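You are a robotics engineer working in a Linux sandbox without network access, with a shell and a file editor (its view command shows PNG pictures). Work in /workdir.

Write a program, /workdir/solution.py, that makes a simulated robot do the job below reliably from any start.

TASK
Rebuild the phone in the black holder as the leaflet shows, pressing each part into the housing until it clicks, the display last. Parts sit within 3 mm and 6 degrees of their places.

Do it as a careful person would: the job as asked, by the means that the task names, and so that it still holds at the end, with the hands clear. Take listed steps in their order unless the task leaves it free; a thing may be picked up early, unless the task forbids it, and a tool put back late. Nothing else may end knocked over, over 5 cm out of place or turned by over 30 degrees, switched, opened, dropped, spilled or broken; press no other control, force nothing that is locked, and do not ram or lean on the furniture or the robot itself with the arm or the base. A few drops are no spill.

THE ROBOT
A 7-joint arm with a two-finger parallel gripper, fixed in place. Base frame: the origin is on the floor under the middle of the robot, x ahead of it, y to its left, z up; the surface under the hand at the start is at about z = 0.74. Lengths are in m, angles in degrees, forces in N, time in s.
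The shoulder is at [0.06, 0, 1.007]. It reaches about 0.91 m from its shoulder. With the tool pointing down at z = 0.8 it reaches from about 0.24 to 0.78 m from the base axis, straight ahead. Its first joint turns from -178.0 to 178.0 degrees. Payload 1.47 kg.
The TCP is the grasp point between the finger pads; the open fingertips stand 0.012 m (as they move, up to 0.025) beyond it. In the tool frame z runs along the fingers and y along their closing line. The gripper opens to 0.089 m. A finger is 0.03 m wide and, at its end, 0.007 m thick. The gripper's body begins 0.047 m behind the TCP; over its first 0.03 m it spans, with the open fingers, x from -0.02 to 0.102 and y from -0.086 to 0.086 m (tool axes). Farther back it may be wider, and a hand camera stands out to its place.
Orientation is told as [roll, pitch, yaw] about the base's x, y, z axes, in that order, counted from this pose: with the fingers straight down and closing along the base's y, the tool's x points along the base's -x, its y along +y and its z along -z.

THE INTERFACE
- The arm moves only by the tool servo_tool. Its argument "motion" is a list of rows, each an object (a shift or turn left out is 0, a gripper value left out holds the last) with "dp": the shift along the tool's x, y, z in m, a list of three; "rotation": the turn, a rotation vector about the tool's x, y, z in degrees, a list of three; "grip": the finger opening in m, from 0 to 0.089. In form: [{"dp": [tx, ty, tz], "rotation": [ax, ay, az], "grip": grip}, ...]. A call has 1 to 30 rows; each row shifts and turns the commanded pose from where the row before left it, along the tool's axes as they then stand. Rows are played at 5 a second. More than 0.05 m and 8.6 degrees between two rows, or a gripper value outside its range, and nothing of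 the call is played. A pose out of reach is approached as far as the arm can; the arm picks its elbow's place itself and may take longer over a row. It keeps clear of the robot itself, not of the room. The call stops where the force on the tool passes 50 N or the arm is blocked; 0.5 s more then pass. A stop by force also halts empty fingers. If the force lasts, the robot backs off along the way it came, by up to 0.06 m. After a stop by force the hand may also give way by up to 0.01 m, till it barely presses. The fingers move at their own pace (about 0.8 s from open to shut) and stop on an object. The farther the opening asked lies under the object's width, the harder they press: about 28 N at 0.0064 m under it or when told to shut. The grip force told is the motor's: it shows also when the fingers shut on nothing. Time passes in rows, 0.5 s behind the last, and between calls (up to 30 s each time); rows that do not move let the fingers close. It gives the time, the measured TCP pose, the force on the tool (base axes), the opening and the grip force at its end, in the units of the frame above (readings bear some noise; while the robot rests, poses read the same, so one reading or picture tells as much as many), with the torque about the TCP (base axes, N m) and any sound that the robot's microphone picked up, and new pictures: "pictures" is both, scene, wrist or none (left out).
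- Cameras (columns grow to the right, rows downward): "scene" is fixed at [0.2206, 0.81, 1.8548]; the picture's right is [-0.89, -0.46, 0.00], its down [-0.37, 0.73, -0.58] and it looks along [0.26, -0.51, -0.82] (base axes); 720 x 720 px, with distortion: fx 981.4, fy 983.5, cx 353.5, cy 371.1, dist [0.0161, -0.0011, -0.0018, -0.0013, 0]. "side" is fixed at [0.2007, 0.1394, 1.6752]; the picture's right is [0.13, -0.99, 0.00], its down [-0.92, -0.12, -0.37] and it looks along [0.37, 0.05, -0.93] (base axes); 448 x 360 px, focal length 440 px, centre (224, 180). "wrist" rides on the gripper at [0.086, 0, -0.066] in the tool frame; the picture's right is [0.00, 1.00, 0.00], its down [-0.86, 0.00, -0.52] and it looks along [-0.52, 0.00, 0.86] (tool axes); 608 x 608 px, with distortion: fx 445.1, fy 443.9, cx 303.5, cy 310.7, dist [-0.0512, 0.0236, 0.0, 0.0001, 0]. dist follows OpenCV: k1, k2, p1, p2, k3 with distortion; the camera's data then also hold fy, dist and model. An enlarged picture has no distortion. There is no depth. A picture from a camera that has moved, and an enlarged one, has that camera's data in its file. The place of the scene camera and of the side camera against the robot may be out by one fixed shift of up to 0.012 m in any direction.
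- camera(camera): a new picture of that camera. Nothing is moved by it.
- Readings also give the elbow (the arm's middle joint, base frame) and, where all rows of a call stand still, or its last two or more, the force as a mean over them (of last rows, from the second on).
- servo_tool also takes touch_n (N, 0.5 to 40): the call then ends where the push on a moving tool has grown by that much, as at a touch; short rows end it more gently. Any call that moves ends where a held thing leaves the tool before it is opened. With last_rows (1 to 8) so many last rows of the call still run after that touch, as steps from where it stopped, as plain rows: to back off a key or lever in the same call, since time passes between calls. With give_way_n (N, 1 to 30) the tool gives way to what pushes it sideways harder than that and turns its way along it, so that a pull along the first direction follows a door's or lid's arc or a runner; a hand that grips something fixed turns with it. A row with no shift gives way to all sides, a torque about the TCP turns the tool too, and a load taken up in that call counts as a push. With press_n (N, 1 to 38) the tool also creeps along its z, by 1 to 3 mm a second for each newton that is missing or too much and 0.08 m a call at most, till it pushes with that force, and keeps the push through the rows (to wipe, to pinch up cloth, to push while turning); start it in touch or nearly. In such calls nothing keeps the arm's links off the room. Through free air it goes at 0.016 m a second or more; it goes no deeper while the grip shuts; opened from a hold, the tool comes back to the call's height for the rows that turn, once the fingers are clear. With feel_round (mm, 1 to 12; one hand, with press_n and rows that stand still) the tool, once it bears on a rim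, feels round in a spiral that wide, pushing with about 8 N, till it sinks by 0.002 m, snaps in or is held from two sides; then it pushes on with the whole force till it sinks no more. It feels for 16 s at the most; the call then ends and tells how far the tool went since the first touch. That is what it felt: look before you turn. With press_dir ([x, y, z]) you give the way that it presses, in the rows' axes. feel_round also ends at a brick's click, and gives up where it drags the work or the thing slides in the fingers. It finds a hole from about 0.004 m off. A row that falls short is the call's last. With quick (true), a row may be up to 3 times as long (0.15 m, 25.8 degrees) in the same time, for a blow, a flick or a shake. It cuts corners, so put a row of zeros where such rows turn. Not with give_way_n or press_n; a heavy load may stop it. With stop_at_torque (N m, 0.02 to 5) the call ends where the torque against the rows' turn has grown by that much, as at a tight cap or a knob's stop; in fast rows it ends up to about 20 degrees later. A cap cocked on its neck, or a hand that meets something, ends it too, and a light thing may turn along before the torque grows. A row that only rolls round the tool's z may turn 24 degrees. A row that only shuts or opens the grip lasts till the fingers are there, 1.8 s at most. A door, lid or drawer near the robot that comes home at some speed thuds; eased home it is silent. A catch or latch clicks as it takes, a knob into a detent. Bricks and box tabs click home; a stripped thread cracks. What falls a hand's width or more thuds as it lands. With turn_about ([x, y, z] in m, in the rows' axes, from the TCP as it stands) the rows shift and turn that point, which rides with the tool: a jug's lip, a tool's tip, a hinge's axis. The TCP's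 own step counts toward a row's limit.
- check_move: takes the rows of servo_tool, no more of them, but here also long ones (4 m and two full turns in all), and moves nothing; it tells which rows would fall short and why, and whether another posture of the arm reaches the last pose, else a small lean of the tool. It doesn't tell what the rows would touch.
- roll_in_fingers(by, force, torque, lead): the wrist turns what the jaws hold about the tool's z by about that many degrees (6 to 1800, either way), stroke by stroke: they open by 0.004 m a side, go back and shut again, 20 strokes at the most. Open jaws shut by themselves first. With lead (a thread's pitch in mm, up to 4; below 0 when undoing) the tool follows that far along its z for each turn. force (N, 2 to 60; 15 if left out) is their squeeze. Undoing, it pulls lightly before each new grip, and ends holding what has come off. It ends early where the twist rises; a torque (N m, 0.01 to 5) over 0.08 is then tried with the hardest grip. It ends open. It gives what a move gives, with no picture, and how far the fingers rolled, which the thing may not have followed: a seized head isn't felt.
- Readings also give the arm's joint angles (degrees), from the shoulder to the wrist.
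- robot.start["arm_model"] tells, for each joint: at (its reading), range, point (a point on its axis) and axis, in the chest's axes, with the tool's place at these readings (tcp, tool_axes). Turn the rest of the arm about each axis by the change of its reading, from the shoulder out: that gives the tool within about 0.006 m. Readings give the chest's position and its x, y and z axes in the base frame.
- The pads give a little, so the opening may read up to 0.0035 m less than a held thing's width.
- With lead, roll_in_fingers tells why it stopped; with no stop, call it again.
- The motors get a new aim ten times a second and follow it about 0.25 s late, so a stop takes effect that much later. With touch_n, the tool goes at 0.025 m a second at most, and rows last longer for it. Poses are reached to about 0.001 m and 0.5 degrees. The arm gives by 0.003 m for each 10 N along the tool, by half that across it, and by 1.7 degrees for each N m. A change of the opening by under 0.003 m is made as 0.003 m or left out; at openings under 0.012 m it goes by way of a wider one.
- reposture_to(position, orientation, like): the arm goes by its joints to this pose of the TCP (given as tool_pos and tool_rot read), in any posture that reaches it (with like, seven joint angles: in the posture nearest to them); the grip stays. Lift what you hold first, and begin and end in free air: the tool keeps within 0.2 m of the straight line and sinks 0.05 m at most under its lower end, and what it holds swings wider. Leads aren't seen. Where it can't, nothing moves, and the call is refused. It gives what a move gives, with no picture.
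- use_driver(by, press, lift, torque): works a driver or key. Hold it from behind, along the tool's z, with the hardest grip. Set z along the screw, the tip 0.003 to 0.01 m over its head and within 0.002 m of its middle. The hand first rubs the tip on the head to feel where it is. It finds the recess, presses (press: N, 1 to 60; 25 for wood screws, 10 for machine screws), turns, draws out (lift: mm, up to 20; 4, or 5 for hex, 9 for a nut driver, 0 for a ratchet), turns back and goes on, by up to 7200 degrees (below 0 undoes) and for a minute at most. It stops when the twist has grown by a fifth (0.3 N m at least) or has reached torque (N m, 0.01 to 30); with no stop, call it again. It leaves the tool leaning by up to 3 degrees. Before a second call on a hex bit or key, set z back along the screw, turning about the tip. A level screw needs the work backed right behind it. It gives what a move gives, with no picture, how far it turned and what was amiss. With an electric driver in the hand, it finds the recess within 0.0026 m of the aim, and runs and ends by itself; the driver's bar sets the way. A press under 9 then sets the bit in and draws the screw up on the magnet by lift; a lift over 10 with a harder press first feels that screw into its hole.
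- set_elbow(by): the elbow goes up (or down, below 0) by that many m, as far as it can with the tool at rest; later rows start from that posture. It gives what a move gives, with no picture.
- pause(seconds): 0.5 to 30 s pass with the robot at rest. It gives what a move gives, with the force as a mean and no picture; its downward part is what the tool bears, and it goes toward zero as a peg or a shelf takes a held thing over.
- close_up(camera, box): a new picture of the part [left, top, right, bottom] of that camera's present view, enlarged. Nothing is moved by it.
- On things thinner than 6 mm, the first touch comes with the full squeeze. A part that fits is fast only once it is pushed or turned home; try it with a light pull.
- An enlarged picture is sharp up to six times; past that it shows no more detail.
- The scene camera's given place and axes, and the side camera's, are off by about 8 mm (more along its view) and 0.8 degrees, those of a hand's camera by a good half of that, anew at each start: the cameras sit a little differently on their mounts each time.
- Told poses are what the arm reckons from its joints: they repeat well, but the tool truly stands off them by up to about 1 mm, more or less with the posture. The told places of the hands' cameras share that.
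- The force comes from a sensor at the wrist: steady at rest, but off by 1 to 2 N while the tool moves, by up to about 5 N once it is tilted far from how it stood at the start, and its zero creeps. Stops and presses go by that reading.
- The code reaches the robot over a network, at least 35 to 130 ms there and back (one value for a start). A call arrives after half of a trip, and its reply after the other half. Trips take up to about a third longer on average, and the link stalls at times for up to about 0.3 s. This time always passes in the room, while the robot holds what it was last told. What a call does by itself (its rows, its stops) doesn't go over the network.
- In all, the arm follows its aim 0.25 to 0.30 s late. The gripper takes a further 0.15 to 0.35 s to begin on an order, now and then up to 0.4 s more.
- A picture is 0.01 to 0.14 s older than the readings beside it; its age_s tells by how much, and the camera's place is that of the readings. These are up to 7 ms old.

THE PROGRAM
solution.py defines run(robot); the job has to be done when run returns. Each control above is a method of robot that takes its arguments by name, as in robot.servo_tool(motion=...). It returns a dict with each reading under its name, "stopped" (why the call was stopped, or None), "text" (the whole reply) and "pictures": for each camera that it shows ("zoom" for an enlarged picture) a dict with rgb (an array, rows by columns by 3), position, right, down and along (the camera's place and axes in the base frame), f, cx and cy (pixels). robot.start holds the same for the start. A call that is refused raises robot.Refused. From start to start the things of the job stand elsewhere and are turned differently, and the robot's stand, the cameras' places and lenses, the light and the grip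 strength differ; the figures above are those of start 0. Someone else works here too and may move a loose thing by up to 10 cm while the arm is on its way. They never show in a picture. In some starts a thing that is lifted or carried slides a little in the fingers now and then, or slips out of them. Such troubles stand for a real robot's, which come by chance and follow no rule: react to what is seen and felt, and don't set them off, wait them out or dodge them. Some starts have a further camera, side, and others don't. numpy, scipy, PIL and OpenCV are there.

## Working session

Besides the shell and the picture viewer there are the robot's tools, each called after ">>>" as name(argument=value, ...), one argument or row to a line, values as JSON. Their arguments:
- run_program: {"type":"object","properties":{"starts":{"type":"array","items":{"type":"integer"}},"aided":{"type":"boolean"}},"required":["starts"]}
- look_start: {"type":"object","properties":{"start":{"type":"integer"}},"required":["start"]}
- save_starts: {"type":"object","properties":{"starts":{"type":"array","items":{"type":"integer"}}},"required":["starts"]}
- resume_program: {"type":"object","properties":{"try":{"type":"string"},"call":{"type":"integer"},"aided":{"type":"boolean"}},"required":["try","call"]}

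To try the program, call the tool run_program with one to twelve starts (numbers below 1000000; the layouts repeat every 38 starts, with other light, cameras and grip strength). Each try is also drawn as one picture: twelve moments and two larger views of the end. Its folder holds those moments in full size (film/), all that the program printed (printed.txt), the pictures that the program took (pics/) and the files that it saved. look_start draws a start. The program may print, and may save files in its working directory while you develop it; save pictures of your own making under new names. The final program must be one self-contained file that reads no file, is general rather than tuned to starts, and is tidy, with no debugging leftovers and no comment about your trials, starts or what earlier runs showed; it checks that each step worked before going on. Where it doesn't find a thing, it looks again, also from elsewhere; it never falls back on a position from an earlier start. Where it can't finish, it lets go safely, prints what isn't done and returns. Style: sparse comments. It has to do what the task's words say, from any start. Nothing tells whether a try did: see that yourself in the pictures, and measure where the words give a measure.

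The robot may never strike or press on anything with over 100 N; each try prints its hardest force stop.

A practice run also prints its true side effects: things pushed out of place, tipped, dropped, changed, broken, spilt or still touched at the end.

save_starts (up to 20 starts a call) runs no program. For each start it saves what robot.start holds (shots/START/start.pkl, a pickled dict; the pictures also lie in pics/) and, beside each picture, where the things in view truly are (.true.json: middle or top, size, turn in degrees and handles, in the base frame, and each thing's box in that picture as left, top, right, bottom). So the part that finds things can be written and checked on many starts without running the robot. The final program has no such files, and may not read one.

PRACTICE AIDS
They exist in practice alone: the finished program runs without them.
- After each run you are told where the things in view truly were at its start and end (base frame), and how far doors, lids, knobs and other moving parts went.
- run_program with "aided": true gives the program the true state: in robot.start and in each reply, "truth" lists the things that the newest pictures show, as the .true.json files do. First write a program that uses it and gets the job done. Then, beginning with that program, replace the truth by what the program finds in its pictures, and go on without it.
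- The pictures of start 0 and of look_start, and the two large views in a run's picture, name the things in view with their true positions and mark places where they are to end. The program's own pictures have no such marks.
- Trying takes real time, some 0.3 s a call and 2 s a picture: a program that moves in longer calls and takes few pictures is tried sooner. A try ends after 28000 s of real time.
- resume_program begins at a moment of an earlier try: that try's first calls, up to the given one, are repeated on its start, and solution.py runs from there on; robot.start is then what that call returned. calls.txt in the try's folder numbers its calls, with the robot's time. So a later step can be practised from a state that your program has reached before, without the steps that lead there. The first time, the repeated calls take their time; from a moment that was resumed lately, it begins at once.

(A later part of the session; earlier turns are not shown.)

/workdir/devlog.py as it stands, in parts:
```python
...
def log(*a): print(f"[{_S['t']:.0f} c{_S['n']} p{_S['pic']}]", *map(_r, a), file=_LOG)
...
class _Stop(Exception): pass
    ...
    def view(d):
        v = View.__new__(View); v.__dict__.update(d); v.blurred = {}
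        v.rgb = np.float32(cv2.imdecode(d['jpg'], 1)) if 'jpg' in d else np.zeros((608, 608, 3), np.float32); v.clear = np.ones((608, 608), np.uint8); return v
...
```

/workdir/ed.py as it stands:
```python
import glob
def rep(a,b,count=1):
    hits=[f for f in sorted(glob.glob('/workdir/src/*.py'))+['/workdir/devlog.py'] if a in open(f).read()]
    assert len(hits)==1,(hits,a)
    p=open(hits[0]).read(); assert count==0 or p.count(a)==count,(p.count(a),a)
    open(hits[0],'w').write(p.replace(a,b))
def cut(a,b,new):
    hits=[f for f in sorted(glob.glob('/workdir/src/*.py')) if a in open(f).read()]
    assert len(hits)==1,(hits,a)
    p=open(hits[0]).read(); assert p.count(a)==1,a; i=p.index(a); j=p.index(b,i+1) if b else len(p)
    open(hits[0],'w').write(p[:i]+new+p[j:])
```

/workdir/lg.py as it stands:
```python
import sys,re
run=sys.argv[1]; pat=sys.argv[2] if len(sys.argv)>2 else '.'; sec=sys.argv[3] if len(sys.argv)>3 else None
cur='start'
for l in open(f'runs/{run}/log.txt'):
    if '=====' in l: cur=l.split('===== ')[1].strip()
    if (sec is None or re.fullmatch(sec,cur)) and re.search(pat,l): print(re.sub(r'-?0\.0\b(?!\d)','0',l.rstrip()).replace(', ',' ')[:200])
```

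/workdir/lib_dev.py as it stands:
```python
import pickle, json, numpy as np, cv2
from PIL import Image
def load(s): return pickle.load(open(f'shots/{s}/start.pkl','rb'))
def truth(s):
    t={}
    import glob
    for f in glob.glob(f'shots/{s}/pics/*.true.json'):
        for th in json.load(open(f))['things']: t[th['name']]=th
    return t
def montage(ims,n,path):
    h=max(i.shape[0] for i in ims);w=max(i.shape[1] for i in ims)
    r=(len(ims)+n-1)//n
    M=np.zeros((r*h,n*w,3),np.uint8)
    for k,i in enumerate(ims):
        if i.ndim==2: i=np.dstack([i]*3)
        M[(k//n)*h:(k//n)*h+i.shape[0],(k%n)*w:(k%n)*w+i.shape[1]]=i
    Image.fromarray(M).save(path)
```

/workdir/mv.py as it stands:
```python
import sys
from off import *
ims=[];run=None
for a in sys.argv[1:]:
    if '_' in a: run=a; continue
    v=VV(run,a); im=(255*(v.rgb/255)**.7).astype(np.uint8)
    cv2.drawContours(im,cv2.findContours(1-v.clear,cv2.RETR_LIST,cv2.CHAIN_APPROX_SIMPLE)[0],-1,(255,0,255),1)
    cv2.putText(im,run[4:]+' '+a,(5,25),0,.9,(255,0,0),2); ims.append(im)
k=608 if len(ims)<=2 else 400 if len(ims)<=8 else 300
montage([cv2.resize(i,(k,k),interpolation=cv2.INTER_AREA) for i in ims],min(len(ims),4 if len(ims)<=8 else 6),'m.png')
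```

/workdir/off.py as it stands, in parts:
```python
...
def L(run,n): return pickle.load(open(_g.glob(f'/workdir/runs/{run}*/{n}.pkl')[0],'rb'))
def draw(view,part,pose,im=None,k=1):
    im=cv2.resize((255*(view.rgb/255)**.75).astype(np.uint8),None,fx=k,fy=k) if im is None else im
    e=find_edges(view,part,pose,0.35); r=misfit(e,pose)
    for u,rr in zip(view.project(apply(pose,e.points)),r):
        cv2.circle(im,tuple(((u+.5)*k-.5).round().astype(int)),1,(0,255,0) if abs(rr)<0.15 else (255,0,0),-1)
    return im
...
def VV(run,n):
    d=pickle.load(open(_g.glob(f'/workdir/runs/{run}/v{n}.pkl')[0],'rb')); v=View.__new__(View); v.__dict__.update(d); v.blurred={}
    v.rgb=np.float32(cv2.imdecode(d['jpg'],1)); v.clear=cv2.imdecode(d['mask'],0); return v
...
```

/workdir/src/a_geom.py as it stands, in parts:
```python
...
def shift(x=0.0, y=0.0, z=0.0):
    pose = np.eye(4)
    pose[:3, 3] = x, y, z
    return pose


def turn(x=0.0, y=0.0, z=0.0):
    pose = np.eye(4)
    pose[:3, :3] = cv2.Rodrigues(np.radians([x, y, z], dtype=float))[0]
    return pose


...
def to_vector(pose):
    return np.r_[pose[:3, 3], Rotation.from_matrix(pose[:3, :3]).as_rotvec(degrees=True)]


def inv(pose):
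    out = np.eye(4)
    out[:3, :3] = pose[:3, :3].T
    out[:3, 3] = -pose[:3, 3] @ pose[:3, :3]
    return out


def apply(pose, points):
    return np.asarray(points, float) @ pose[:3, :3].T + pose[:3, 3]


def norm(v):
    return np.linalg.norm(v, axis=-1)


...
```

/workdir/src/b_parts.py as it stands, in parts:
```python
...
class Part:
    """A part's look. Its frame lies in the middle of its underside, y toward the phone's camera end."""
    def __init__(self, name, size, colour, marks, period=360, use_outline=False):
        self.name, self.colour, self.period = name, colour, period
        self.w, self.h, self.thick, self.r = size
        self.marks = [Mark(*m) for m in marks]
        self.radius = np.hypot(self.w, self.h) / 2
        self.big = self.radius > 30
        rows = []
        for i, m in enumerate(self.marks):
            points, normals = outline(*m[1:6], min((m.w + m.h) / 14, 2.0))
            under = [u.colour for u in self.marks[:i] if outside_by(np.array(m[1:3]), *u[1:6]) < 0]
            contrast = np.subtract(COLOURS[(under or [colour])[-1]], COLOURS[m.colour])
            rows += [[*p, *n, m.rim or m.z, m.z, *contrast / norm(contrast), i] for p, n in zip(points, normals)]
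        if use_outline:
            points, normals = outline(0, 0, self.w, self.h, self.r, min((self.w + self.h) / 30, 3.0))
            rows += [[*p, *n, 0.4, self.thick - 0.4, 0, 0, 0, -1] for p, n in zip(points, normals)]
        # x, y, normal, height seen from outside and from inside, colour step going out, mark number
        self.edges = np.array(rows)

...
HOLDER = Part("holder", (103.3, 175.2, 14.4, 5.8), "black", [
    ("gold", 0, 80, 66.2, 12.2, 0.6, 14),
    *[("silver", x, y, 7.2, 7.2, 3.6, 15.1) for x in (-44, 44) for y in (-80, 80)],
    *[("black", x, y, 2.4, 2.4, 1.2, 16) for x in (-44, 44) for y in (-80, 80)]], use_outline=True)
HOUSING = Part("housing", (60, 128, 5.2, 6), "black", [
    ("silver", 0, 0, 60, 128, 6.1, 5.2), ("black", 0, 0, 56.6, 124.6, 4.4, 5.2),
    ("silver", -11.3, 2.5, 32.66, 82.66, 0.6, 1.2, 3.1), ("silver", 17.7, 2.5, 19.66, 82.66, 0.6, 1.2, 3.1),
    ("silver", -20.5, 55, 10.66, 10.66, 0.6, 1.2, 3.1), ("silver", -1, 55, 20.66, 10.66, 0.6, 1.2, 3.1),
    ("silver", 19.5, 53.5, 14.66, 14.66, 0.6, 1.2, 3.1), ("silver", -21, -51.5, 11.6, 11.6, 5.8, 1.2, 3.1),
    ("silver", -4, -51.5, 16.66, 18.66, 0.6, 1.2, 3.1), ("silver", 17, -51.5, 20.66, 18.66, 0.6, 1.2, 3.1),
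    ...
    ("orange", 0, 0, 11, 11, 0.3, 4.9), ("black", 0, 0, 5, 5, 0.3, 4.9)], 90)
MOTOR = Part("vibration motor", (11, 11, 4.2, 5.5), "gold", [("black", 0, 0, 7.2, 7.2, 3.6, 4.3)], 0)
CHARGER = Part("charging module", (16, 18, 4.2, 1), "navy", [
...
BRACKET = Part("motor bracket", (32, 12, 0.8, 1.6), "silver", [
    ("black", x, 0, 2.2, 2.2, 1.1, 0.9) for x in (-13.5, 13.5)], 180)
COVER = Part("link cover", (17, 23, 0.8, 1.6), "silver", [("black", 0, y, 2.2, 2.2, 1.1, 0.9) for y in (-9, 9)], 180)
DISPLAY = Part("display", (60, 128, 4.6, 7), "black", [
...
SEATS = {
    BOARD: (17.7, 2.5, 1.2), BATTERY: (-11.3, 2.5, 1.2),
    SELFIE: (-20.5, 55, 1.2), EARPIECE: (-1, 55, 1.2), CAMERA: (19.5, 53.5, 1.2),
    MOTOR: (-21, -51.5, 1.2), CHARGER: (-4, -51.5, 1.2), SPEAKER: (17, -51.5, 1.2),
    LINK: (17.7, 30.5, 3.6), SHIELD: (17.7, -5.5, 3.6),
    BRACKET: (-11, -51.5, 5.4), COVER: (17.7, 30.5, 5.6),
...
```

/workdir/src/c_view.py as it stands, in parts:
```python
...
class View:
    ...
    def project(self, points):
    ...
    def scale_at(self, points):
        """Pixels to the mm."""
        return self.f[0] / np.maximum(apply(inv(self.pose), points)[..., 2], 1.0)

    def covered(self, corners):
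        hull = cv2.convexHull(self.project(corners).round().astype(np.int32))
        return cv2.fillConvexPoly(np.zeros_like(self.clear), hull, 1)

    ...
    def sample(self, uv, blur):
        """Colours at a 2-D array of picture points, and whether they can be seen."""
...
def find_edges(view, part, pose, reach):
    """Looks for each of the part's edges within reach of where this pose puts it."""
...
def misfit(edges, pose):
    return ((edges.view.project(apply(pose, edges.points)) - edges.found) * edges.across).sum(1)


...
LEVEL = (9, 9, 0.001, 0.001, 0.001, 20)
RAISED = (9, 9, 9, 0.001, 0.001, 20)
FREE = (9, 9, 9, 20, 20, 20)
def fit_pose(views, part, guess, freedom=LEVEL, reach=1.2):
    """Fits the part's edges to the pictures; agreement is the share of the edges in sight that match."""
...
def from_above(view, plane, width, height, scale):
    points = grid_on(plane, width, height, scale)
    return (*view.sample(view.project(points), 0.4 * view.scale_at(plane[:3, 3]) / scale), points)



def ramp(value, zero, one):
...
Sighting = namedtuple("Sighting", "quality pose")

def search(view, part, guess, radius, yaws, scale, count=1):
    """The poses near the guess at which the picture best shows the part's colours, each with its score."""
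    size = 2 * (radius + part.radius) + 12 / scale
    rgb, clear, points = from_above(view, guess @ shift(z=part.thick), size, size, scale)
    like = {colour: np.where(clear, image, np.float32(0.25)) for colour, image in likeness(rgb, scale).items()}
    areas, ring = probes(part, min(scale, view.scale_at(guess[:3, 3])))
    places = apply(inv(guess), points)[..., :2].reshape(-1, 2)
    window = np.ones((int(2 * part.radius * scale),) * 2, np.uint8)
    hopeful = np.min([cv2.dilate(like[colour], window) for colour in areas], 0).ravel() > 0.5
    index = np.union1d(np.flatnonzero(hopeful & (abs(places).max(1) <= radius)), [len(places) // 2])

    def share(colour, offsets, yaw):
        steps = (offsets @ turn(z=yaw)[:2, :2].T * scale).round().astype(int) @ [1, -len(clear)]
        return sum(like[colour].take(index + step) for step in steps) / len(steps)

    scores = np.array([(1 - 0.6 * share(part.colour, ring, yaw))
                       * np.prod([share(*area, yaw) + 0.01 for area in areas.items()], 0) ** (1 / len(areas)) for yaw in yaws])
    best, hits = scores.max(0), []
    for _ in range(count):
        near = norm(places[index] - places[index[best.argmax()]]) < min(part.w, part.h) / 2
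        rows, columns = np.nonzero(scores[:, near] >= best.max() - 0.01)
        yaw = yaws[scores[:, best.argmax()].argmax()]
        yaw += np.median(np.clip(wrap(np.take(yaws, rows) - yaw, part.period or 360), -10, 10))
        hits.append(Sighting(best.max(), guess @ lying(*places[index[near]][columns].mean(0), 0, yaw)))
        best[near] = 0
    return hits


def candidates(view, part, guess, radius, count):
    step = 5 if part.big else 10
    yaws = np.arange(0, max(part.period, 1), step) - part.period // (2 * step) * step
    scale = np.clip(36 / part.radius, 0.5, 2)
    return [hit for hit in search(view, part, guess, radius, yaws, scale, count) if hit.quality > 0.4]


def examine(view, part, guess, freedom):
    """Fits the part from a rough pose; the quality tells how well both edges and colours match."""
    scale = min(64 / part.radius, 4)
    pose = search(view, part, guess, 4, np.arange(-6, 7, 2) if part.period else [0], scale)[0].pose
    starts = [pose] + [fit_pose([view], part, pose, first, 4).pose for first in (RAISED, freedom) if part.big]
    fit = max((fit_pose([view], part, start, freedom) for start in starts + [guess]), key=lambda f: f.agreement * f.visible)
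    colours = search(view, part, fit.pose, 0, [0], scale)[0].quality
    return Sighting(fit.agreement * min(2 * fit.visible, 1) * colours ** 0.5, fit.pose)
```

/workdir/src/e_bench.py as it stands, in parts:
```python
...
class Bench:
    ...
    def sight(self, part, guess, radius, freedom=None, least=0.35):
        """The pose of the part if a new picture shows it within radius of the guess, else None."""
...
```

>>> resume_program(
  try="023_start35",
  call=407,
)

```text
start 35: the program ran to its end; ended at 1029 s after 339 calls; force stops 0; side effects: none; picture: runs/024_start35/film.png
truly, at the start (base frame, m): phone housing middle [0.645, 0.291, 0.755], turned -89.0 degrees; main board middle [0.651, 0.446, 0.754], turned -89.0 degrees; flat battery middle [0.503, 0.201, 0.742], turned 78.0 degrees; main camera middle [0.664, -0.012, 0.754], turned -86.0 degrees; earpiece middle [0.594, -0.01, 0.754], turned -96.0 degrees; selfie camera middle [0.662, -0.067, 0.754], turned -97.0 degrees; loudspeaker middle [0.511, 0.073, 0.754], turned -87.0 degrees; charging module middle [0.509, 0.003, 0.754], turned -98.0 degrees; vibration motor middle [0.592, -0.065, 0.754], turned -92.0 degrees; shield can middle [0.52, 0.282, 0.753], turned -87.0 degrees; display link middle [0.52, 0.337, 0.753], turned -96.0 degrees; link cover middle [0.521, 0.392, 0.752], turned -88.0 degrees; motor bracket middle [0.521, 0.452, 0.752], turned -95.0 degrees; display panel middle [0.636, 0.071, 0.752], turned -94.0 degrees; small parts board middle [0.59, 0.011, 0.746], turned -92.0 degrees; green wide plug middle [0.482, -0.363, 0.744], turned -90.0 degrees
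truly, at the end (base frame, m): phone housing middle [0.66, 0.19, 0.757], turned -90.0 degrees; main board middle [0.662, 0.173, 0.758], turned -90.0 degrees; flat battery middle [0.662, 0.202, 0.758], turned -90.0 degrees; main camera middle [0.713, 0.171, 0.758], turned -89.0 degrees; earpiece middle [0.715, 0.191, 0.758], turned -90.0 degrees; selfie camera middle [0.715, 0.211, 0.758], turned -90.0 degrees; loudspeaker middle [0.608, 0.173, 0.758], turned -89.0 degrees; charging module middle [0.608, 0.194, 0.758], turned -88.0 degrees; vibration motor middle [0.608, 0.211, 0.758], turned 0.0 degrees; shield can middle [0.397, 0.192, 0.741], turned -89.0 degrees; display link middle [0.399, 0.253, 0.741], turned -89.0 degrees; link cover middle [0.401, 0.135, 0.74], turned -91.0 degrees; motor bracket middle [0.521, 0.453, 0.752], turned -95.0 degrees; display panel middle [0.636, 0.071, 0.752], turned -94.0 degrees; small parts board middle [0.59, 0.011, 0.746], turned -92.0 degrees; large parts board middle [0.6, 0.367, 0.746], turned -91.0 degrees
display link 15 0 0 (-0.2, -0.1) (1.5, 2.3, 10.9) 13.6 5
display link 15 0 5 (-0.1, 7.1) (0.4, 7.5, 13.6) 13.6 7
display link 15 25 0 (-0.6, -0.2) (-0.6, -0.3, 14.8) 14.8 9
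display link 15 45 0 (-1.2, -0.2) (-1.0, -0.1, 14.8) 14.8 11
display link 15 45 4 (-1.2, 7.2) (-1.1, 6.8, 14.8) 14.8 13
display link 15 60 0 (-1.3, -0.5) (-1.2, -0.4, 14.8) 14.8 15
shield can 16 0 0 (-0.2, -0.2) (-0.2, -0.3, 16.0) 16.0 20
shield can 16 0 5 (-0.4, 7.4) (-0.3, 6.9, 16.0) 16.0 22
shield can 16 25 0 (-0.7, -0.2) (-0.6, -0.2, 16.0) 16.0 24
shield can 16 45 0 (-1.3, -0.1) (-1.2, -0.2, 16.0) 16.0 26
shield can 16 45 4 (-1.3, 8.0) (-1.0, 7.8, 16.0) 16.0 28
shield can 16 60 0 (-1.5, 0.2) (-1.5, 0.1, 16.0) 15.6 30
link cover 17 0 0 (-0.1, -0.1) (0.2, 0.5, 15.6) 15.6 35
link cover 17 0 5 (-0.5, 8.7) (-0.1, 8.2, 14.8) 14.5 37
link cover 17 25 0 (-0.6, -0.2) (-0.5, 0.2, 16.0) 15.6 39
link cover 17 45 0 (-1.0, 0.0) (-0.9, 0.3, 16.0) 16.0 41
link cover 17 45 4 (-1.0, 8.5) (-1.2, 8.8, 16.3) 16.3 43
link cover 17 60 0 (-1.4, -0.1) (-1.4, -0.1, 16.8) 16.8 45
```

```bash
cd /workdir && python mv.py 024_start35 3 9 11 15 18 20 24 26 30 33 39 41 43 45
```

```text
(no output)
```

View /workdir/m.png

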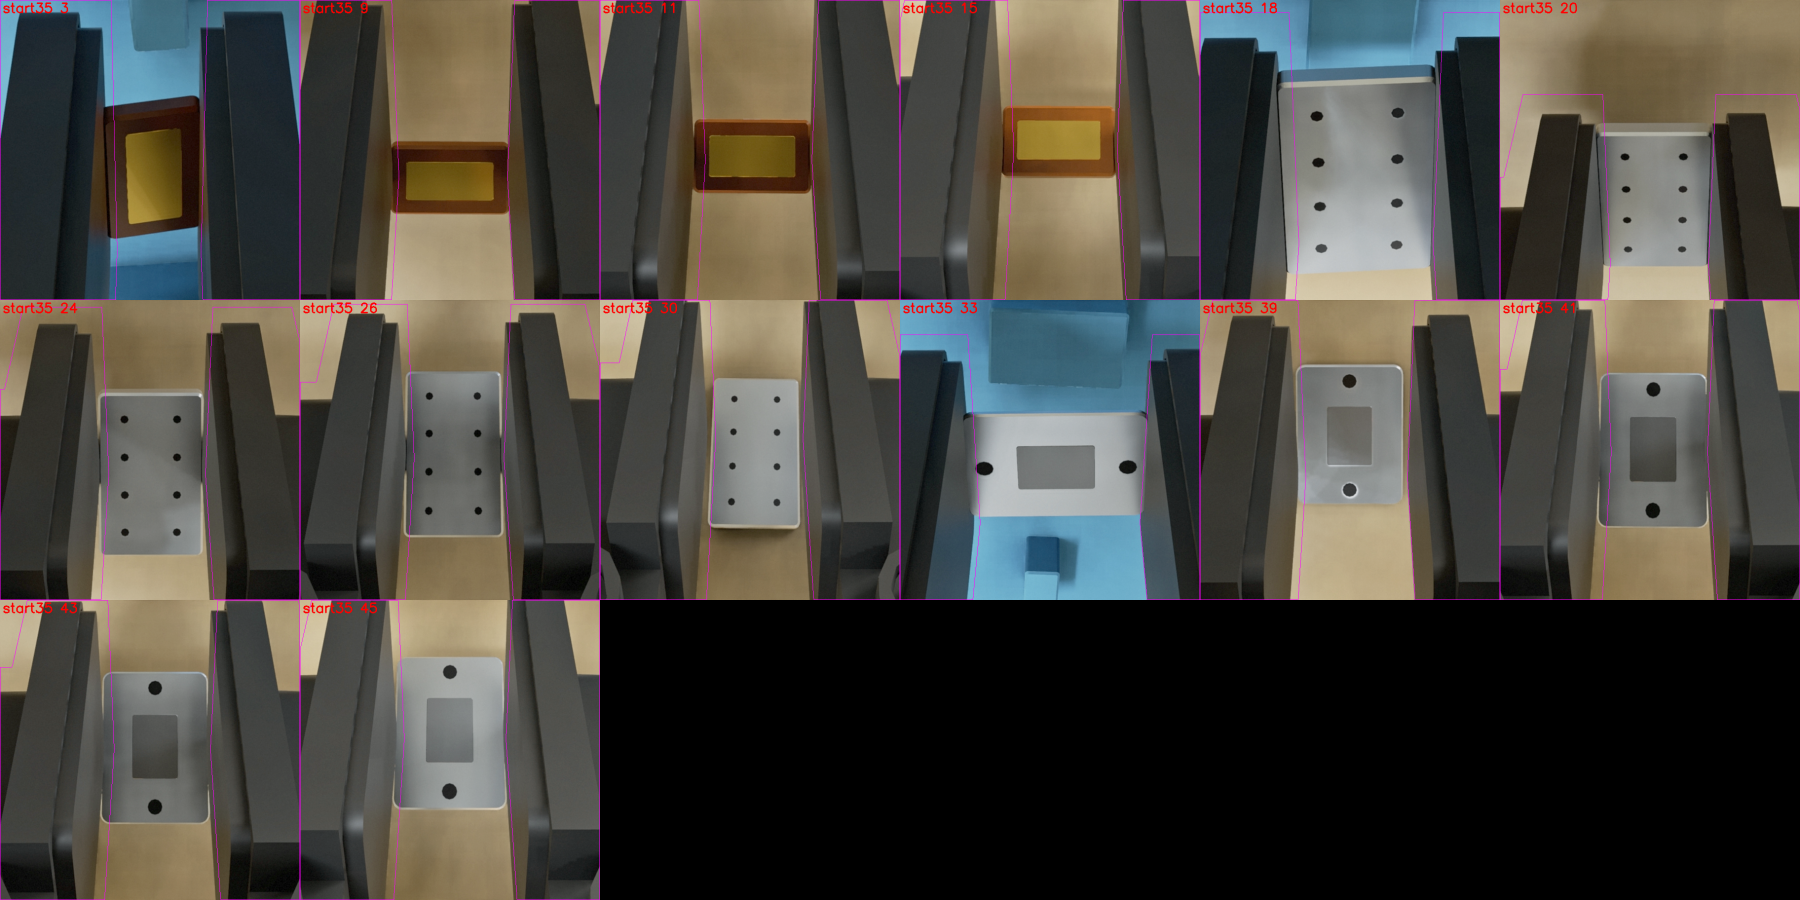

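```bash
cd /workdir && cat > st1.py <<'EOF'
import glob,re,ast,sys,numpy as np
from collections import defaultdict
np.set_printoptions(precision=1,suppress=True,linewidth=200)
D=defaultdict(list)
for d in sorted(sum([glob.glob(f'runs/{a}*') for a in sys.argv[1:]],[])):
    st=None
    for l in open(d+'/log.txt'):
        w=l.split('] ',1)[1] if '] ' in l else l
        if w.startswith('plan'): st='first'
        elif w.startswith('depth'): st='hand'
        elif w.startswith('put'): st='laid'
        elif w.startswith('felt'): st='pressed'
        elif w.startswith('TROUBLE'): st=None
        elif w.startswith('sight') and st:
            n=w[6:w.index(' [')]; r=max(ast.literal_eval(w[w.index('['):])); D[st,n].append([r[0],*r[1]])
            v=np.array(r[1])
            if (st=='first' and np.hypot(*v[:2])>6) or (st in('hand','hand2') and (np.linalg.norm(v[:3])>2 or abs(v[3:]).max()>5)): print(d[5:],st,l.split(']')[0][-4:],n,r[0],v)
            st={'first':'second','hand':'hand2','hand2':'hand2'}.get(st)
for s in ('laid',):
    for (st,n),v in D.items():
        if st==s: v=np.array(v); print(st,n,len(v),'q',v[:,0].min(),np.median(v[:,0]),'med',np.median(v[:,[1,2,6]],0),'max',abs(v[:,[1,2,6]]).max(0))
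EOF
python st1.py 022 023; a=""; for s in 20 21 22 24 25 26; do for p in $(python lg.py 023_start$s sight 'selfie camera' | sed -n '2p;3p;$p' | sed 's/.* p\([0-9]*\)\].*/\1/'); do a="$a 023_start$s $p"; done; done; python mv.py $a
```

```text
022_start14 hand p126 motor bracket 0.43 [-1.8  1.9 -0.  -0.1  0.1  4.3]
022_start14 hand2 p129 motor bracket 0.39 [-1.8  1.9  0.   0.2  0.1  4.3]
022_start14 hand p134 link cover 0.51 [ 3.5  0.6  0.   0.  -0.  -8.7]
022_start14 hand2 p136 link cover 0.49 [ 0.3  0.  -0.   0.1  0.1 -8.7]
022_start14 hand2 p137 link cover 0.54 [ 0.1 -0.1  0.   0.  -0.  -8.6]
022_start16 hand  p59 selfie camera 0.46 [ 0.7  0.1  0.   0.  -0.  -5. ]
022_start33 hand2  p66 earpiece 0.38 [ 2.8  0.1  0.   0.2  0.  -0. ]
022_start8 first p144 display 0.07 [  -1.4   12.6    0.3    1.8    0.7 -178.1]
023_start21 hand2  p69 earpiece 0.42 [ 4.5 -0.5  0.   0.2 -0.1  0.1]
023_start24 hand2  p76 earpiece 0.38 [ 3.7 -0.3 -0.   0.   0.2 -0.3]
023_start26 hand2  p70 earpiece 0.43 [ 3.6 -0.2  0.  -0.   0.  -0.3]
023_start26 hand p109 display link 0.58 [ 2.2 -0.9  0.   0.  -0.  -0.8]
023_start28 hand p141 link cover 0.7 [ 1.9 -0.8  0.  -0.  -0.   6.8]
023_start28 hand2 p143 link cover 0.8 [ 0.1 -0.3  0.  -0.  -0.   6.8]
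023_start28 hand2 p144 link cover 0.72 [-0.1  0.4  0.  -0.  -0.   6.9]
023_start36 hand p118 shield can 0.9 [-0.1 -2.1  0.   0.  -0.   0.1]
laid housing 19 q 0.56 0.59 med [ 0.1  0.  -0.1] max [0.5 0.6 0.2]
laid main board 19 q 0.69 0.79 med [-0.   0.1  0.1] max [0.7 0.4 0.3]
laid battery 18 q 0.57 0.645 med [-0.1  2.2  0. ] max [0.7 4.8 0.4]
laid selfie camera 18 q 0.38 0.52 med [-1.3 -0.4  0.1] max [2.6 1.1 1.2]
laid earpiece 18 q 0.39 0.725 med [-0.3 -0.1  0.1] max [0.7 0.5 1.6]
laid main camera 18 q 0.88 0.935 med [-0.1 -0.  -0.1] max [0.9 0.4 3.5]
laid vibration motor 17 q 0.99 1.0 med [-0.3  0.3  0. ] max [1.2 1.2 0. ]
laid charging module 17 q 0.78 0.87 med [ 0.  -0.1 -0.1] max [0.8 0.6 1.9]
laid loudspeaker 17 q 0.52 0.76 med [ 0.   0.  -0.1] max [0.9 0.5 2. ]
laid display link 16 q 0.86 0.975 med [ 0.5  0.1 -0.1] max [ 0.9  0.8 10.5]
laid shield can 16 q 0.93 0.98 med [-0.1  0.3  0.1] max [0.8 1.4 0.7]
laid motor bracket 16 q 0.86 0.9 med [ 0.3  0.6 -0.1] max [1.  1.  0.8]
laid link cover 15 q 0.88 0.9 med [ 0.1  0.  -0.2] max [1.6 1.9 1.3]
laid display 14 q 0.48 0.55 med [ 0.  -0.3  0.1] max [0.5 1.  0.7]
```

View /workdir/m.png

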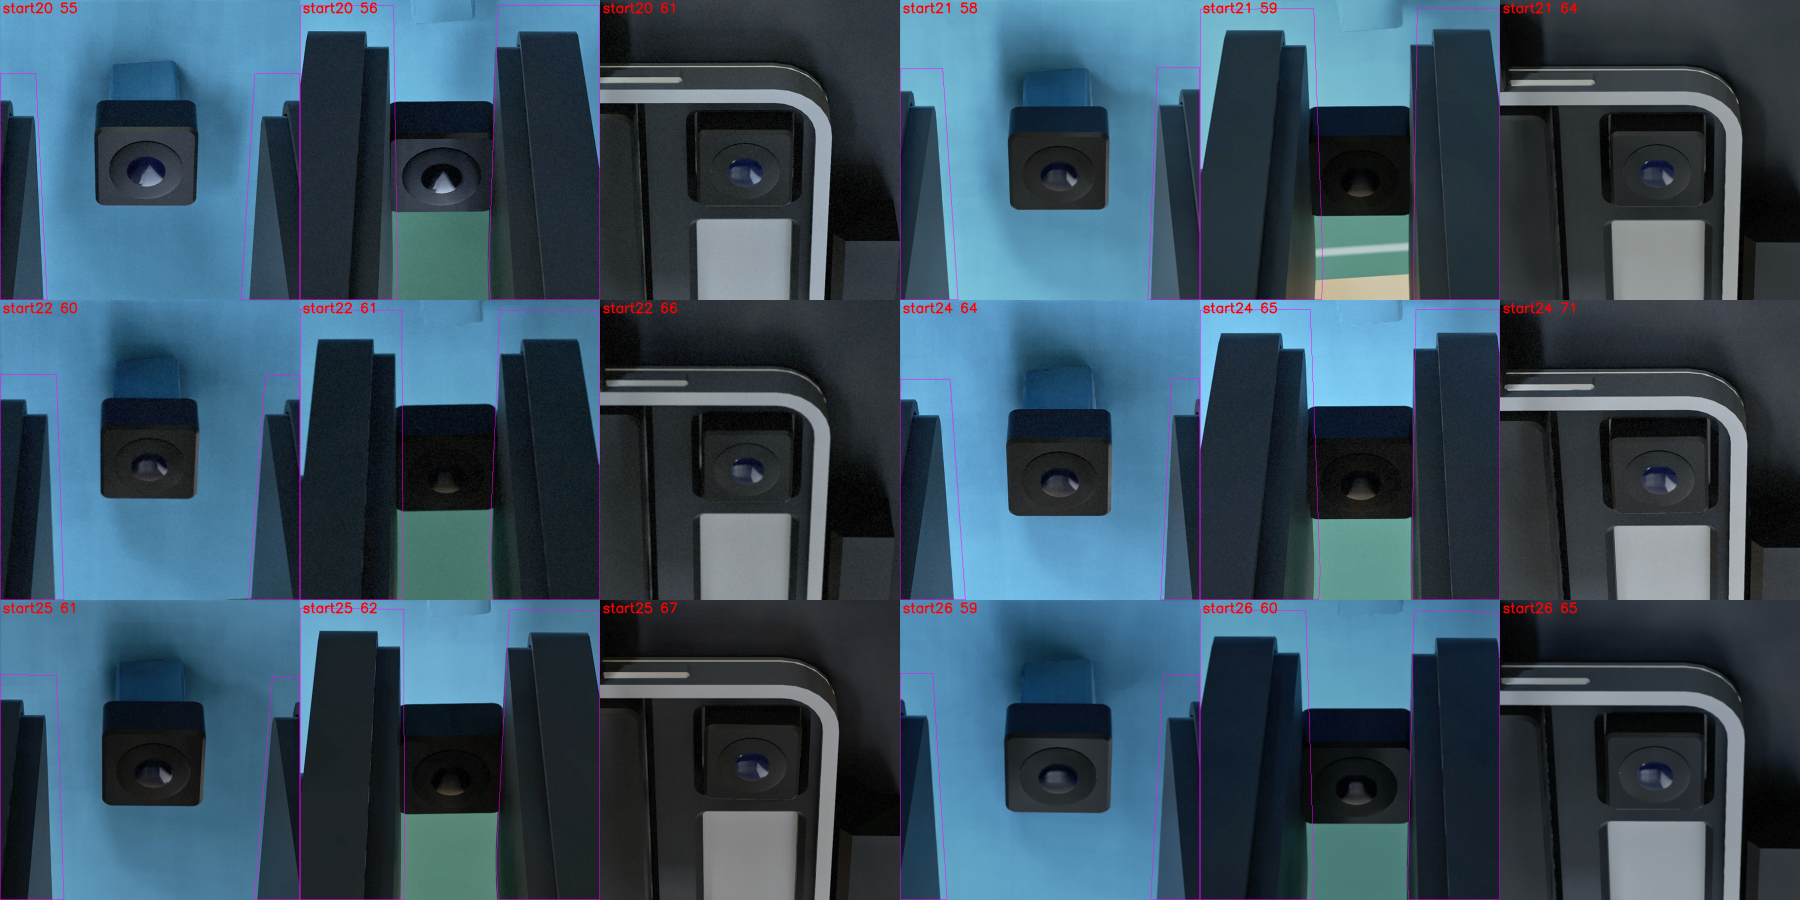

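```bash
cd /workdir && rm -rf src_old && cp -r src src_old && cat > q1.py <<'EOF'
# collect sight cases by stage
import glob,re,ast,sys,pickle
out=[]
for d in sorted(sum([glob.glob(f'runs/{a}*') for a in sys.argv[1:]],[])):
    st='far'
    for l in open(d+'/log.txt'):
        w=l.split('] ',1)[1] if '] ' in l else l
        if w.startswith('plan'): st='first'
        elif w.startswith('depth'): st='hand'
        elif w.startswith('put'): st='laid'
        elif w.startswith('felt'): st='pressed'
        elif w.startswith('TROUBLE'): break
        elif w.startswith('sight') and st:
            n=w[6:w.index(' [')]; r=max(ast.literal_eval(w[w.index('['):])); out.append((d[5:],int(re.search(r' p(\d+)',l)[1]),st,n,r[0]))
            st={'far':'far','first':'second','hand':'hand2'}.get(st)
pickle.dump(out,open('cases.pkl','wb')); print(len(out))
EOF
python q1.py 022 023; cat > q2.py <<'EOF'
from off import *
import sys
from collections import defaultdict
from multiprocessing import Pool
cv2.setNumThreads(1)
PARTS={p.name:p for p in [HOLDER,HOUSING,*SEATS]}
def one(c):
    run,n,st,name,q=c; v=VV(run,n); _,_,guess,radius,freedom=L(run+'/..'+'/'+run,f'c{n}') if 0 else pickle.load(open(f'runs/{run}/c{n}.pkl','rb')); p=PARTS[name]
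    a=examine(v,p,guess,freedom); f=fit_pose([v],p,a.pose,freedom); g=fit_pose([v],p,fit_pose([v],p,a.pose,FREE).pose,FREE)
    return [a.quality,f.agreement,g.agreement,*to_vector(inv(a.pose)@g.pose)[2:5]]
if __name__=='__main__':
    C=[c for c in pickle.load(open('cases.pkl','rb')) if c[2] in sys.argv[1].split(',') and not PARTS[c[3]].big]
    D=defaultdict(list)
    for c,r in zip(C,Pool(2).map(one,C)): D[c[2],c[3]].append(r)
    for k in sorted(D):
        v=np.array(D[k]); print(f'{k[0]:7}{k[1][:12]:13}','agree',np.percentile(v[:,1],[0,50]),'free',np.percentile(v[:,2],[0,50]),'z',np.percentile(v[:,3],[0,25,50,75,100]).round(1),'tilt',np.percentile(norm(v[:,4:]),[50,100]).round(0))
EOF
OMP_NUM_THREADS=1 python q2.py second,hand
```

```text
1548
hand   charging mod  agree [0.83 1.  ] free [1. 1.] z [-1.1 -0.5 -0.3 -0.1  0.4] tilt [1. 3.]
hand   display link  agree [0.81 0.92] free [1. 1.] z [-0.4 -0.1  0.4  0.6  1.6] tilt [ 4. 13.]
hand   earpiece      agree [0.83 0.92] free [0.92 1.  ] z [-0.3  0.1  0.5  0.5  0.8] tilt [1. 3.]
hand   link cover    agree [0.57 0.85] free [1. 1.] z [0.7 0.9 1.  1.5 2.3] tilt [6. 9.]
hand   loudspeaker   agree [0.69 0.9 ] free [1. 1.] z [-0.8 -0.5  0.   0.2  0.6] tilt [1. 2.]
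hand   main camera   agree [0.7 1. ] free [1. 1.] z [0.3 0.5 0.7 1.1 1.3] tilt [1. 3.]
hand   motor bracke  agree [0.5  0.82] free [0.55 1.  ] z [1.2 1.9 2.3 2.6 3. ] tilt [2. 5.]
hand   selfie camer  agree [0.43 0.52] free [0.9 1. ] z [0.5 0.8 0.9 0.9 1.1] tilt [4. 6.]
hand   shield can    agree [0.41 0.74] free [1. 1.] z [0.4 0.7 0.9 1.3 1.9] tilt [2. 7.]
hand   vibration mo  agree [0.5  0.75] free [1. 1.] z [0.8 1.3 1.5 1.8 2.3] tilt [ 3. 10.]
second charging mod  agree [0.86 0.96] free [0.86 0.98] z [-2.2 -1.6 -0.2  0.4  0.7] tilt [1. 2.]
second display link  agree [1. 1.] free [1. 1.] z [-1.4 -0.5 -0.2  0.1  0.4] tilt [0. 1.]
second earpiece      agree [0.71 1.  ] free [0.96 1.  ] z [-3.6 -2.4 -0.9 -0.5  0.3] tilt [2. 3.]
second link cover    agree [1. 1.] free [1. 1.] z [-0.4 -0.2  0.1  0.2  1. ] tilt [3. 4.]
second loudspeaker   agree [0.77 0.92] free [0.92 1.  ] z [-0.2  0.2  0.7  0.8  1.2] tilt [0. 1.]
second main camera   agree [1. 1.] free [1. 1.] z [-0.4 -0.2  0.1  0.2  0.5] tilt [0. 0.]
second motor bracke  agree [1. 1.] free [1. 1.] z [0.2 0.7 1.6 2.5 3.3] tilt [1. 2.]
second selfie camer  agree [0.71 0.75] free [1. 1.] z [0.1 0.3 0.4 0.6 1. ] tilt [4. 4.]
second shield can    agree [1. 1.] free [1. 1.] z [-0.3 -0.1  0.1  0.2  0.4] tilt [0. 0.]
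second vibration mo  agree [1. 1.] free [1. 1.] z [0.4 0.7 0.9 1.  1.2] tilt [0. 1.]
```

```bash
cd /workdir && cat > q3.py <<'EOF'
from off import *
import sys
from collections import defaultdict
PARTS={p.name:p for p in [HOLDER,HOUSING,*SEATS]}
C=pickle.load(open('cases.pkl','rb'))
for name in ['motor bracket','link cover','vibration motor','selfie camera','earpiece','loudspeaker','shield can','display link','main camera','charging module']:
    p0=PARTS[name]; p=Part(name,(p0.w,p0.h,p0.thick,p0.r),p0.colour,p0.marks,p0.period,True); R=defaultdict(list)
    for run,n,st,nm,q in C:
        if st!='second' or nm!=name: continue
        v=VV(run,n); guess=pickle.load(open(f'runs/{run}/c{n}.pkl','rb'))[2]
        pose=examine(v,p0,guess,LEVEL).pose; e=find_edges(v,p,pose,0.8); r=misfit(e,pose); E=p.edges[e.index]
        out=((v.project(apply(pose,e.points+np.c_[E[:,2:4],0*r]*.1))-v.project(apply(pose,e.points)))*e.across).sum(1)*10
        eye=apply(inv(pose),v.pose[:3,3])[:2]; eye/=norm(eye)
        for row,x in zip(E,-r/out):
            d=row[2:4]@eye; k='near' if d>.9 else 'far' if d<-.9 else 'side' if abs(d)<.3 else None
            m=int(row[9]); 
            if m>=0 and name in('motor bracket',): m=int(np.array(p.marks[m][1:3])@eye>0)
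            if name=='shield can' and m>0: m=0
            if k: R[m,k].append(x)
    print(name,' '.join(f'{k[0]}{k[1]} {np.median(v):.2f}~{np.subtract(*np.percentile(v,[75,25])):.2f}' for k,v in sorted(R.items())))
EOF
OMP_NUM_THREADS=1 python q3.py
```

```text
motor bracket -1far 0.29~0.16 -1near -0.08~0.16 -1side 0.05~0.04 0far 0.03~0.07 0near 0.02~0.04 0side 0.01~0.02 1far 0.01~0.03 1near 0.03~0.06 1side 0.01~0.02
link cover -1far 0.27~0.07 -1near 0.19~0.36 -1side 0.05~0.15 0far 0.03~0.02 0near 0.02~0.02 0side 0.01~0.04 1far 0.03~0.02 1near 0.03~0.01 1side 0.01~0.03
vibration motor -1far 0.46~0.05 -1near -0.09~0.02 -1side 0.03~0.12 0far 0.06~0.02 0near 0.05~0.01 0side 0.03~0.01
selfie camera -1far 0.33~0.08 -1near 0.01~0.01 -1side 0.02~0.02
earpiece -1far 0.15~0.13 -1near -0.11~0.04 -1side 0.02~0.05 0far 0.07~0.10 0near 0.03~0.02 0side -0.01~0.03
loudspeaker -1far 0.15~0.09 -1near 0.20~0.08 -1side 0.02~0.05 0far 0.09~0.07 0near 0.07~0.06 0side 0.02~0.04
shield can -1far 0.14~0.08 -1near 0.05~0.07 -1side 0.03~0.31 0far 0.03~0.03 0near 0.03~0.03 0side 0.01~0.02
display link -1far 0.10~0.05 -1near 0.07~0.04 -1side 0.03~0.03 0far 0.00~0.03 0near -0.00~0.02 0side -0.00~0.01
main camera -1far 0.12~0.07 -1near 0.10~0.03 -1side 0.02~0.33 0far -0.03~0.06 0near 0.00~0.02 0side -0.01~0.02 1far 0.09~0.04 1near 0.00~0.01 1side 0.02~0.02
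charging module -1far 0.11~0.04 -1near -0.08~0.05 -1side 0.01~0.26 0far 0.02~0.03 0near 0.03~0.03 0side 0.01~0.03 1far 0.03~0.03 1near 0.02~0.03 1side 0.06~0.09
```

```bash
cd /workdir && cat > e1.py <<'EOF'
from ed import *
rep('''            rows += [[*p, *n, 0.4, self.thick - 0.4, 0, 0, 0, -1] for p, n in zip(points, normals)]''',
'''            rows += [[*p, *n, 0.4, self.thick - (0.4 if self.big else 0.12), 0, 0, 0, -1] for p, n in zip(points, normals)]''')
rep('''[("black", 0, 0, 7.2, 7.2, 3.6, 4.3)], 0)''','''[("black", 0, 0, 7.3, 7.3, 3.65, 4.3)], 0)''')
rep('''    ("black", x, 0, 2.2, 2.2, 1.1, 0.9) for x in (-13.5, 13.5)], 180)
COVER = Part("link cover", (17, 23, 0.8, 1.6), "silver", [("black", 0, y, 2.2, 2.2, 1.1, 0.9) for y in (-9, 9)], 180)''',
'''    ("black", x, 0, 2.2, 2.2, 1.1, 0.9) for x in (-13.5, 13.5)], 180, use_outline=True)
COVER = Part("link cover", (17, 23, 0.8, 1.6), "silver", [
    ("black", 0, y, 2.2, 2.2, 1.1, 0.9) for y in (-9, 9)], 180, use_outline=True)''')
rep('''def search(view, part, guess, radius, yaws, scale, count=1):
    """The poses near the guess at which the picture best shows the part's colours, each with its score."""''',
'''def search(view, part, guess, radius, yaws, scale, count=1, apart=0.6):
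    """The poses near the guess that best show the part's colours; apart is how much it must stand out."""''')
rep('''(1 - 0.6 * share(part.colour, ring, yaw))''','''(1 - apart * share(part.colour, ring, yaw))''')
rep('''if hit.quality > 0.4]''','''if hit.quality > 0.25]''')
cut('''def examine(view, part, guess, freedom):''',None,'''def examine(view, part, guess, freedom):
    """Fits the part from a rough pose; the quality tells how well both edges and colours match."""
    scale = min(64 / part.radius, 4)
    pose = search(view, part, guess, 4, np.arange(-6, 7, 2) if part.period else [0], scale)[0].pose
    starts = [pose, guess] + [fit_pose([view], part, pose, first, 4).pose for first in (RAISED, freedom) if part.big]
    fit = max((fit_pose([view], part, start, freedom) for start in starts), key=lambda f: f.agreement * f.visible)
    if fit.agreement < 0.75:
        # It may lie higher or lower than thought, or lean on something.
        angle = 8 if part.big else 25
        starts = [view.at_height(pose, pose[2, 3] + rise) for rise in (-5, 0, 5)]
        starts += [pose @ turn(x, y) for x, y in ((angle, 0), (-angle, 0), (0, angle), (0, -angle))]
        starts = [fit_pose([view], part, start, FREE, 4 if part.big else 2).pose for start in starts]
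        other = max((fit_pose([view], part, start, FREE) for start in starts), key=lambda f: f.agreement * f.visible)
        if other.agreement > (fit.agreement if part.big else 0.9):
            fit = other
    colours = search(view, part, fit.pose, 0, [0], scale, apart=0 if part.marks else 0.6)[0].quality
    return Sighting(fit.agreement * min(2 * fit.visible, 1) * colours ** 0.5, fit.pose)

''')
rep('''    def covered(self, corners):''','''    def at_height(self, pose, z):
        """The pose moved along the line of sight."""
        ray = pose[:3, 3] - self.pose[:3, 3]
        return shift(*ray / ray[2] * (z - pose[2, 3])) @ pose

    def covered(self, corners):''')
rep('''    return (*view.sample(view.project(points), 0.4 * view.scale_at(plane[:3, 3]) / scale), points)


''','''    return (*view.sample(view.project(points), 0.4 * view.scale_at(plane[:3, 3]) / scale), points)

''')
EOF
python e1.py; cat > q2.py <<'EOF'
from off import *
import sys
from collections import defaultdict
from multiprocessing import Pool
cv2.setNumThreads(1)
PARTS={p.name:p for p in [HOLDER,HOUSING,*SEATS]}
def one(c):
    run,n,st,name,q=c; v=VV(run,n); _,_,guess,radius,freedom=pickle.load(open(f'runs/{run}/c{n}.pkl','rb')); p=PARTS[name]
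    a=examine(v,p,guess,freedom); d=to_vector(inv(guess)@a.pose)
    return [a.quality,norm(d[:2]),d[2],norm(d[3:5])]
if __name__=='__main__':
    C=[c for c in pickle.load(open('cases.pkl','rb')) if c[2] in sys.argv[1].split(',')]
    D=defaultdict(list)
    for c,r in zip(C,Pool(2).map(one,C)): D[c[3],c[2]].append((r,c))
    pickle.dump(D,open('q2.pkl','wb'))
    for nm in PARTS:
        print(f'{nm[:12]:13}',end='')
        for st in sys.argv[1].split(','):
            if D[nm,st]: v=np.array([r for r,c in D[nm,st]]); print(f'|{st} q{v[:,0].min():.2f}/{np.median(v[:,0]):.2f} d{np.median(v[:,1]):.1f}/{v[:,1].max():.1f} t{v[:,3].max():.0f}',end='')
        print()
EOF
time OMP_NUM_THREADS=1 python q2.py far,second,hand,hand2,laid,pressed
```

```text
holder       |far q0.83/0.90 d1.1/3.2 t1
housing      |far q0.91/0.99 d1.3/3.6 t1|second q0.80/0.88 d0.2/0.5 t0|hand q0.79/0.82 d0.5/0.8 t1|hand2 q0.80/0.85 d0.3/0.7 t0|laid q0.84/0.90 d0.2/0.6 t0
main board   |far q0.15/0.95 d0.9/4.0 t13|second q0.70/0.82 d0.3/3.2 t0|hand q0.60/0.77 d0.5/1.3 t1|hand2 q0.68/0.74 d0.3/0.9 t4|laid q0.70/0.78 d0.3/0.8 t1|pressed q0.60/0.65 d1.4/2.4 t2
battery      |far q0.87/0.95 d1.5/14.5 t20|second q0.73/0.94 d0.2/0.5 t1|hand q0.70/0.95 d0.5/1.6 t1|hand2 q0.85/0.90 d0.6/0.8 t1|laid q0.69/0.76 d1.9/4.8 t2|pressed q0.75/0.79 d0.8/1.3 t2
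selfie camer |far q0.93/0.94 d1.0/1.4 t3|second q0.92/0.97 d0.2/0.5 t0|hand q0.66/0.81 d0.6/4.3 t40|hand2 q0.70/0.82 d0.9/4.0 t40|laid q0.38/0.55 d1.4/8.5 t11|pressed q0.34/0.50 d0.5/2.8 t28
earpiece     |far q0.99/1.00 d0.2/0.7 t0|second q0.41/0.92 d0.2/3.4 t3|hand q0.35/0.54 d0.4/1.0 t0|hand2 q0.37/0.43 d0.5/0.9 t0|laid q0.40/0.78 d0.4/0.6 t0|pressed q0.96/1.00 d0.2/0.4 t0
main camera  |far q0.99/1.00 d0.3/0.9 t0|second q0.97/0.99 d0.2/0.5 t0|hand q0.74/0.92 d0.6/1.2 t3|hand2 q0.85/0.91 d0.4/1.2 t3|laid q0.94/1.00 d0.4/1.0 t0|pressed q0.98/1.00 d0.3/0.8 t0
vibration mo |far q0.96/0.99 d0.3/1.1 t0|second q0.97/1.00 d0.2/0.3 t0|hand q0.80/0.97 d0.7/1.7 t10|hand2 q0.79/0.98 d0.5/1.0 t10|laid q0.98/1.00 d0.6/1.3 t0|pressed q0.99/1.00 d0.6/1.3 t0
charging mod |far q0.96/1.00 d0.3/0.8 t0|second q0.59/0.96 d0.3/0.4 t0|hand q0.56/0.88 d0.6/1.4 t0|hand2 q0.76/0.90 d0.4/0.7 t0|laid q0.79/0.90 d0.2/0.6 t0|pressed q0.79/0.86 d0.3/0.7 t0
loudspeaker  |far q0.97/1.00 d0.5/0.9 t0|second q0.77/0.93 d0.2/0.5 t0|hand q0.83/0.92 d0.5/1.2 t1|hand2 q0.79/0.93 d0.3/0.7 t1|laid q0.77/0.97 d0.4/0.9 t1|pressed q0.85/0.99 d0.3/0.7 t1
display link |far q0.99/1.00 d0.3/0.6 t0|second q0.57/0.90 d0.2/0.3 t0|hand q0.44/0.54 d1.0/2.3 t0|hand2 q0.44/0.52 d0.4/1.3 t0|laid q0.90/1.00 d0.7/1.0 t0|pressed q1.00/1.00 d0.6/0.9 t0
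shield can   |far q0.16/1.00 d0.3/4.1 t0|second q0.99/1.00 d0.2/0.5 t0|hand q0.74/0.96 d0.7/2.1 t7|hand2 q0.73/0.93 d0.5/1.0 t7|laid q0.96/1.00 d0.6/1.4 t0|pressed q0.90/0.97 d0.7/0.9 t0
motor bracke |far q0.39/1.00 d0.2/3.1 t0|second q0.82/0.89 d0.3/0.4 t0|hand q0.75/0.85 d0.7/3.4 t8|hand2 q0.74/0.80 d0.5/3.2 t8|laid q0.77/0.86 d0.7/1.1 t0|pressed q0.73/0.90 d0.6/0.9 t0
link cover   |far q0.92/1.00 d0.3/0.7 t0|second q0.79/0.90 d0.2/0.3 t0|hand q0.50/0.90 d1.0/2.0 t9|hand2 q0.49/0.82 d0.8/1.4 t9|laid q0.79/0.95 d0.4/2.5 t0|pressed q0.88/0.94 d0.5/2.7 t0
display      |far q0.02/0.10 d1.8/5.5 t25|second q0.79/0.83 d0.3/1.3 t5|hand q0.69/0.82 d0.6/1.2 t2|hand2 q0.64/0.83 d0.5/1.3 t1|laid q0.72/0.78 d0.5/1.0 t1|pressed q0.76/0.79 d1.2/1.5 t1
real	0m47.450s
user	1m29.771s
sys	0m3.372s
```

```bash
cd /workdir && cat > q4.py <<'EOF'
from q2 import *
D=pickle.load(open('q2.pkl','rb')); ims=[]
for a in sys.argv[1:]:
    nm,st,k=a.split(':'); nm=[p for p in PARTS if nm in p][0]; k=int(k)
    r,c=(min if k==0 else max)(D[nm,st],key=lambda x:x[0][k]); run,n=c[:2]
    v=VV(run,n); _,_,guess,radius,freedom=pickle.load(open(f'runs/{run}/c{n}.pkl','rb')); s=examine(v,PARTS[nm],guess,freedom)
    print(a,c,round(s.quality,2),to_vector(inv(guess)@s.pose)); ims.append(cv2.resize(draw(v,PARTS[nm],s.pose),(400,400),interpolation=cv2.INTER_AREA))
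montage(ims,4,'m.png')
EOF
sed -i 's/.astype(int)),1,(0,255,0)/.astype(int)),3,(0,255,0)/' off.py; python q4.py earp:second:1 earp:hand2:0 board:second:1 batt:laid:1 brack:hand:1 cover:hand:0 brack:far:0 batt:far:1
```

```text
earp:second:1 ('023_start35', 62, 'second', 'earpiece', 0.65) 0.91 [ 3.36  0.08 -3.76  1.04 -3.16  0.28]
earp:hand2:0 ('023_start27', 75, 'hand2', 'earpiece', 0.35) 0.37 [0.54 0.01 0.   0.   0.   0.19]
board:second:1 ('022_start33', 38, 'second', 'main board', 0.87) 0.86 [ 2.75  1.56  1.1   0.   -0.   -0.28]
batt:laid:1 ('022_start8', 55, 'laid', 'battery', 0.64) 0.76 [-0.13  4.79  3.77  1.75  0.39 -0.23]
brack:hand:1 ('022_start14', 126, 'hand', 'motor bracket', 0.43) 0.75 [-3.25  0.91 -1.9   7.65  3.35 -0.34]
cover:hand:0 ('022_start8', 134, 'hand', 'link cover', 0.88) 0.5 [ 0.42  0.66  0.   -0.    0.   -1.84]
brack:far:0 ('023_start26', 17, 'far', 'motor bracket', 0.55) 0.39 [ 3.05  0.2  -3.2   0.    0.    6.33]
batt:far:1 ('022_start8', 7, 'far', 'battery', 0.85) 0.96 [-14.4    1.32 -10.23   0.07  -0.13  -0.84]
```

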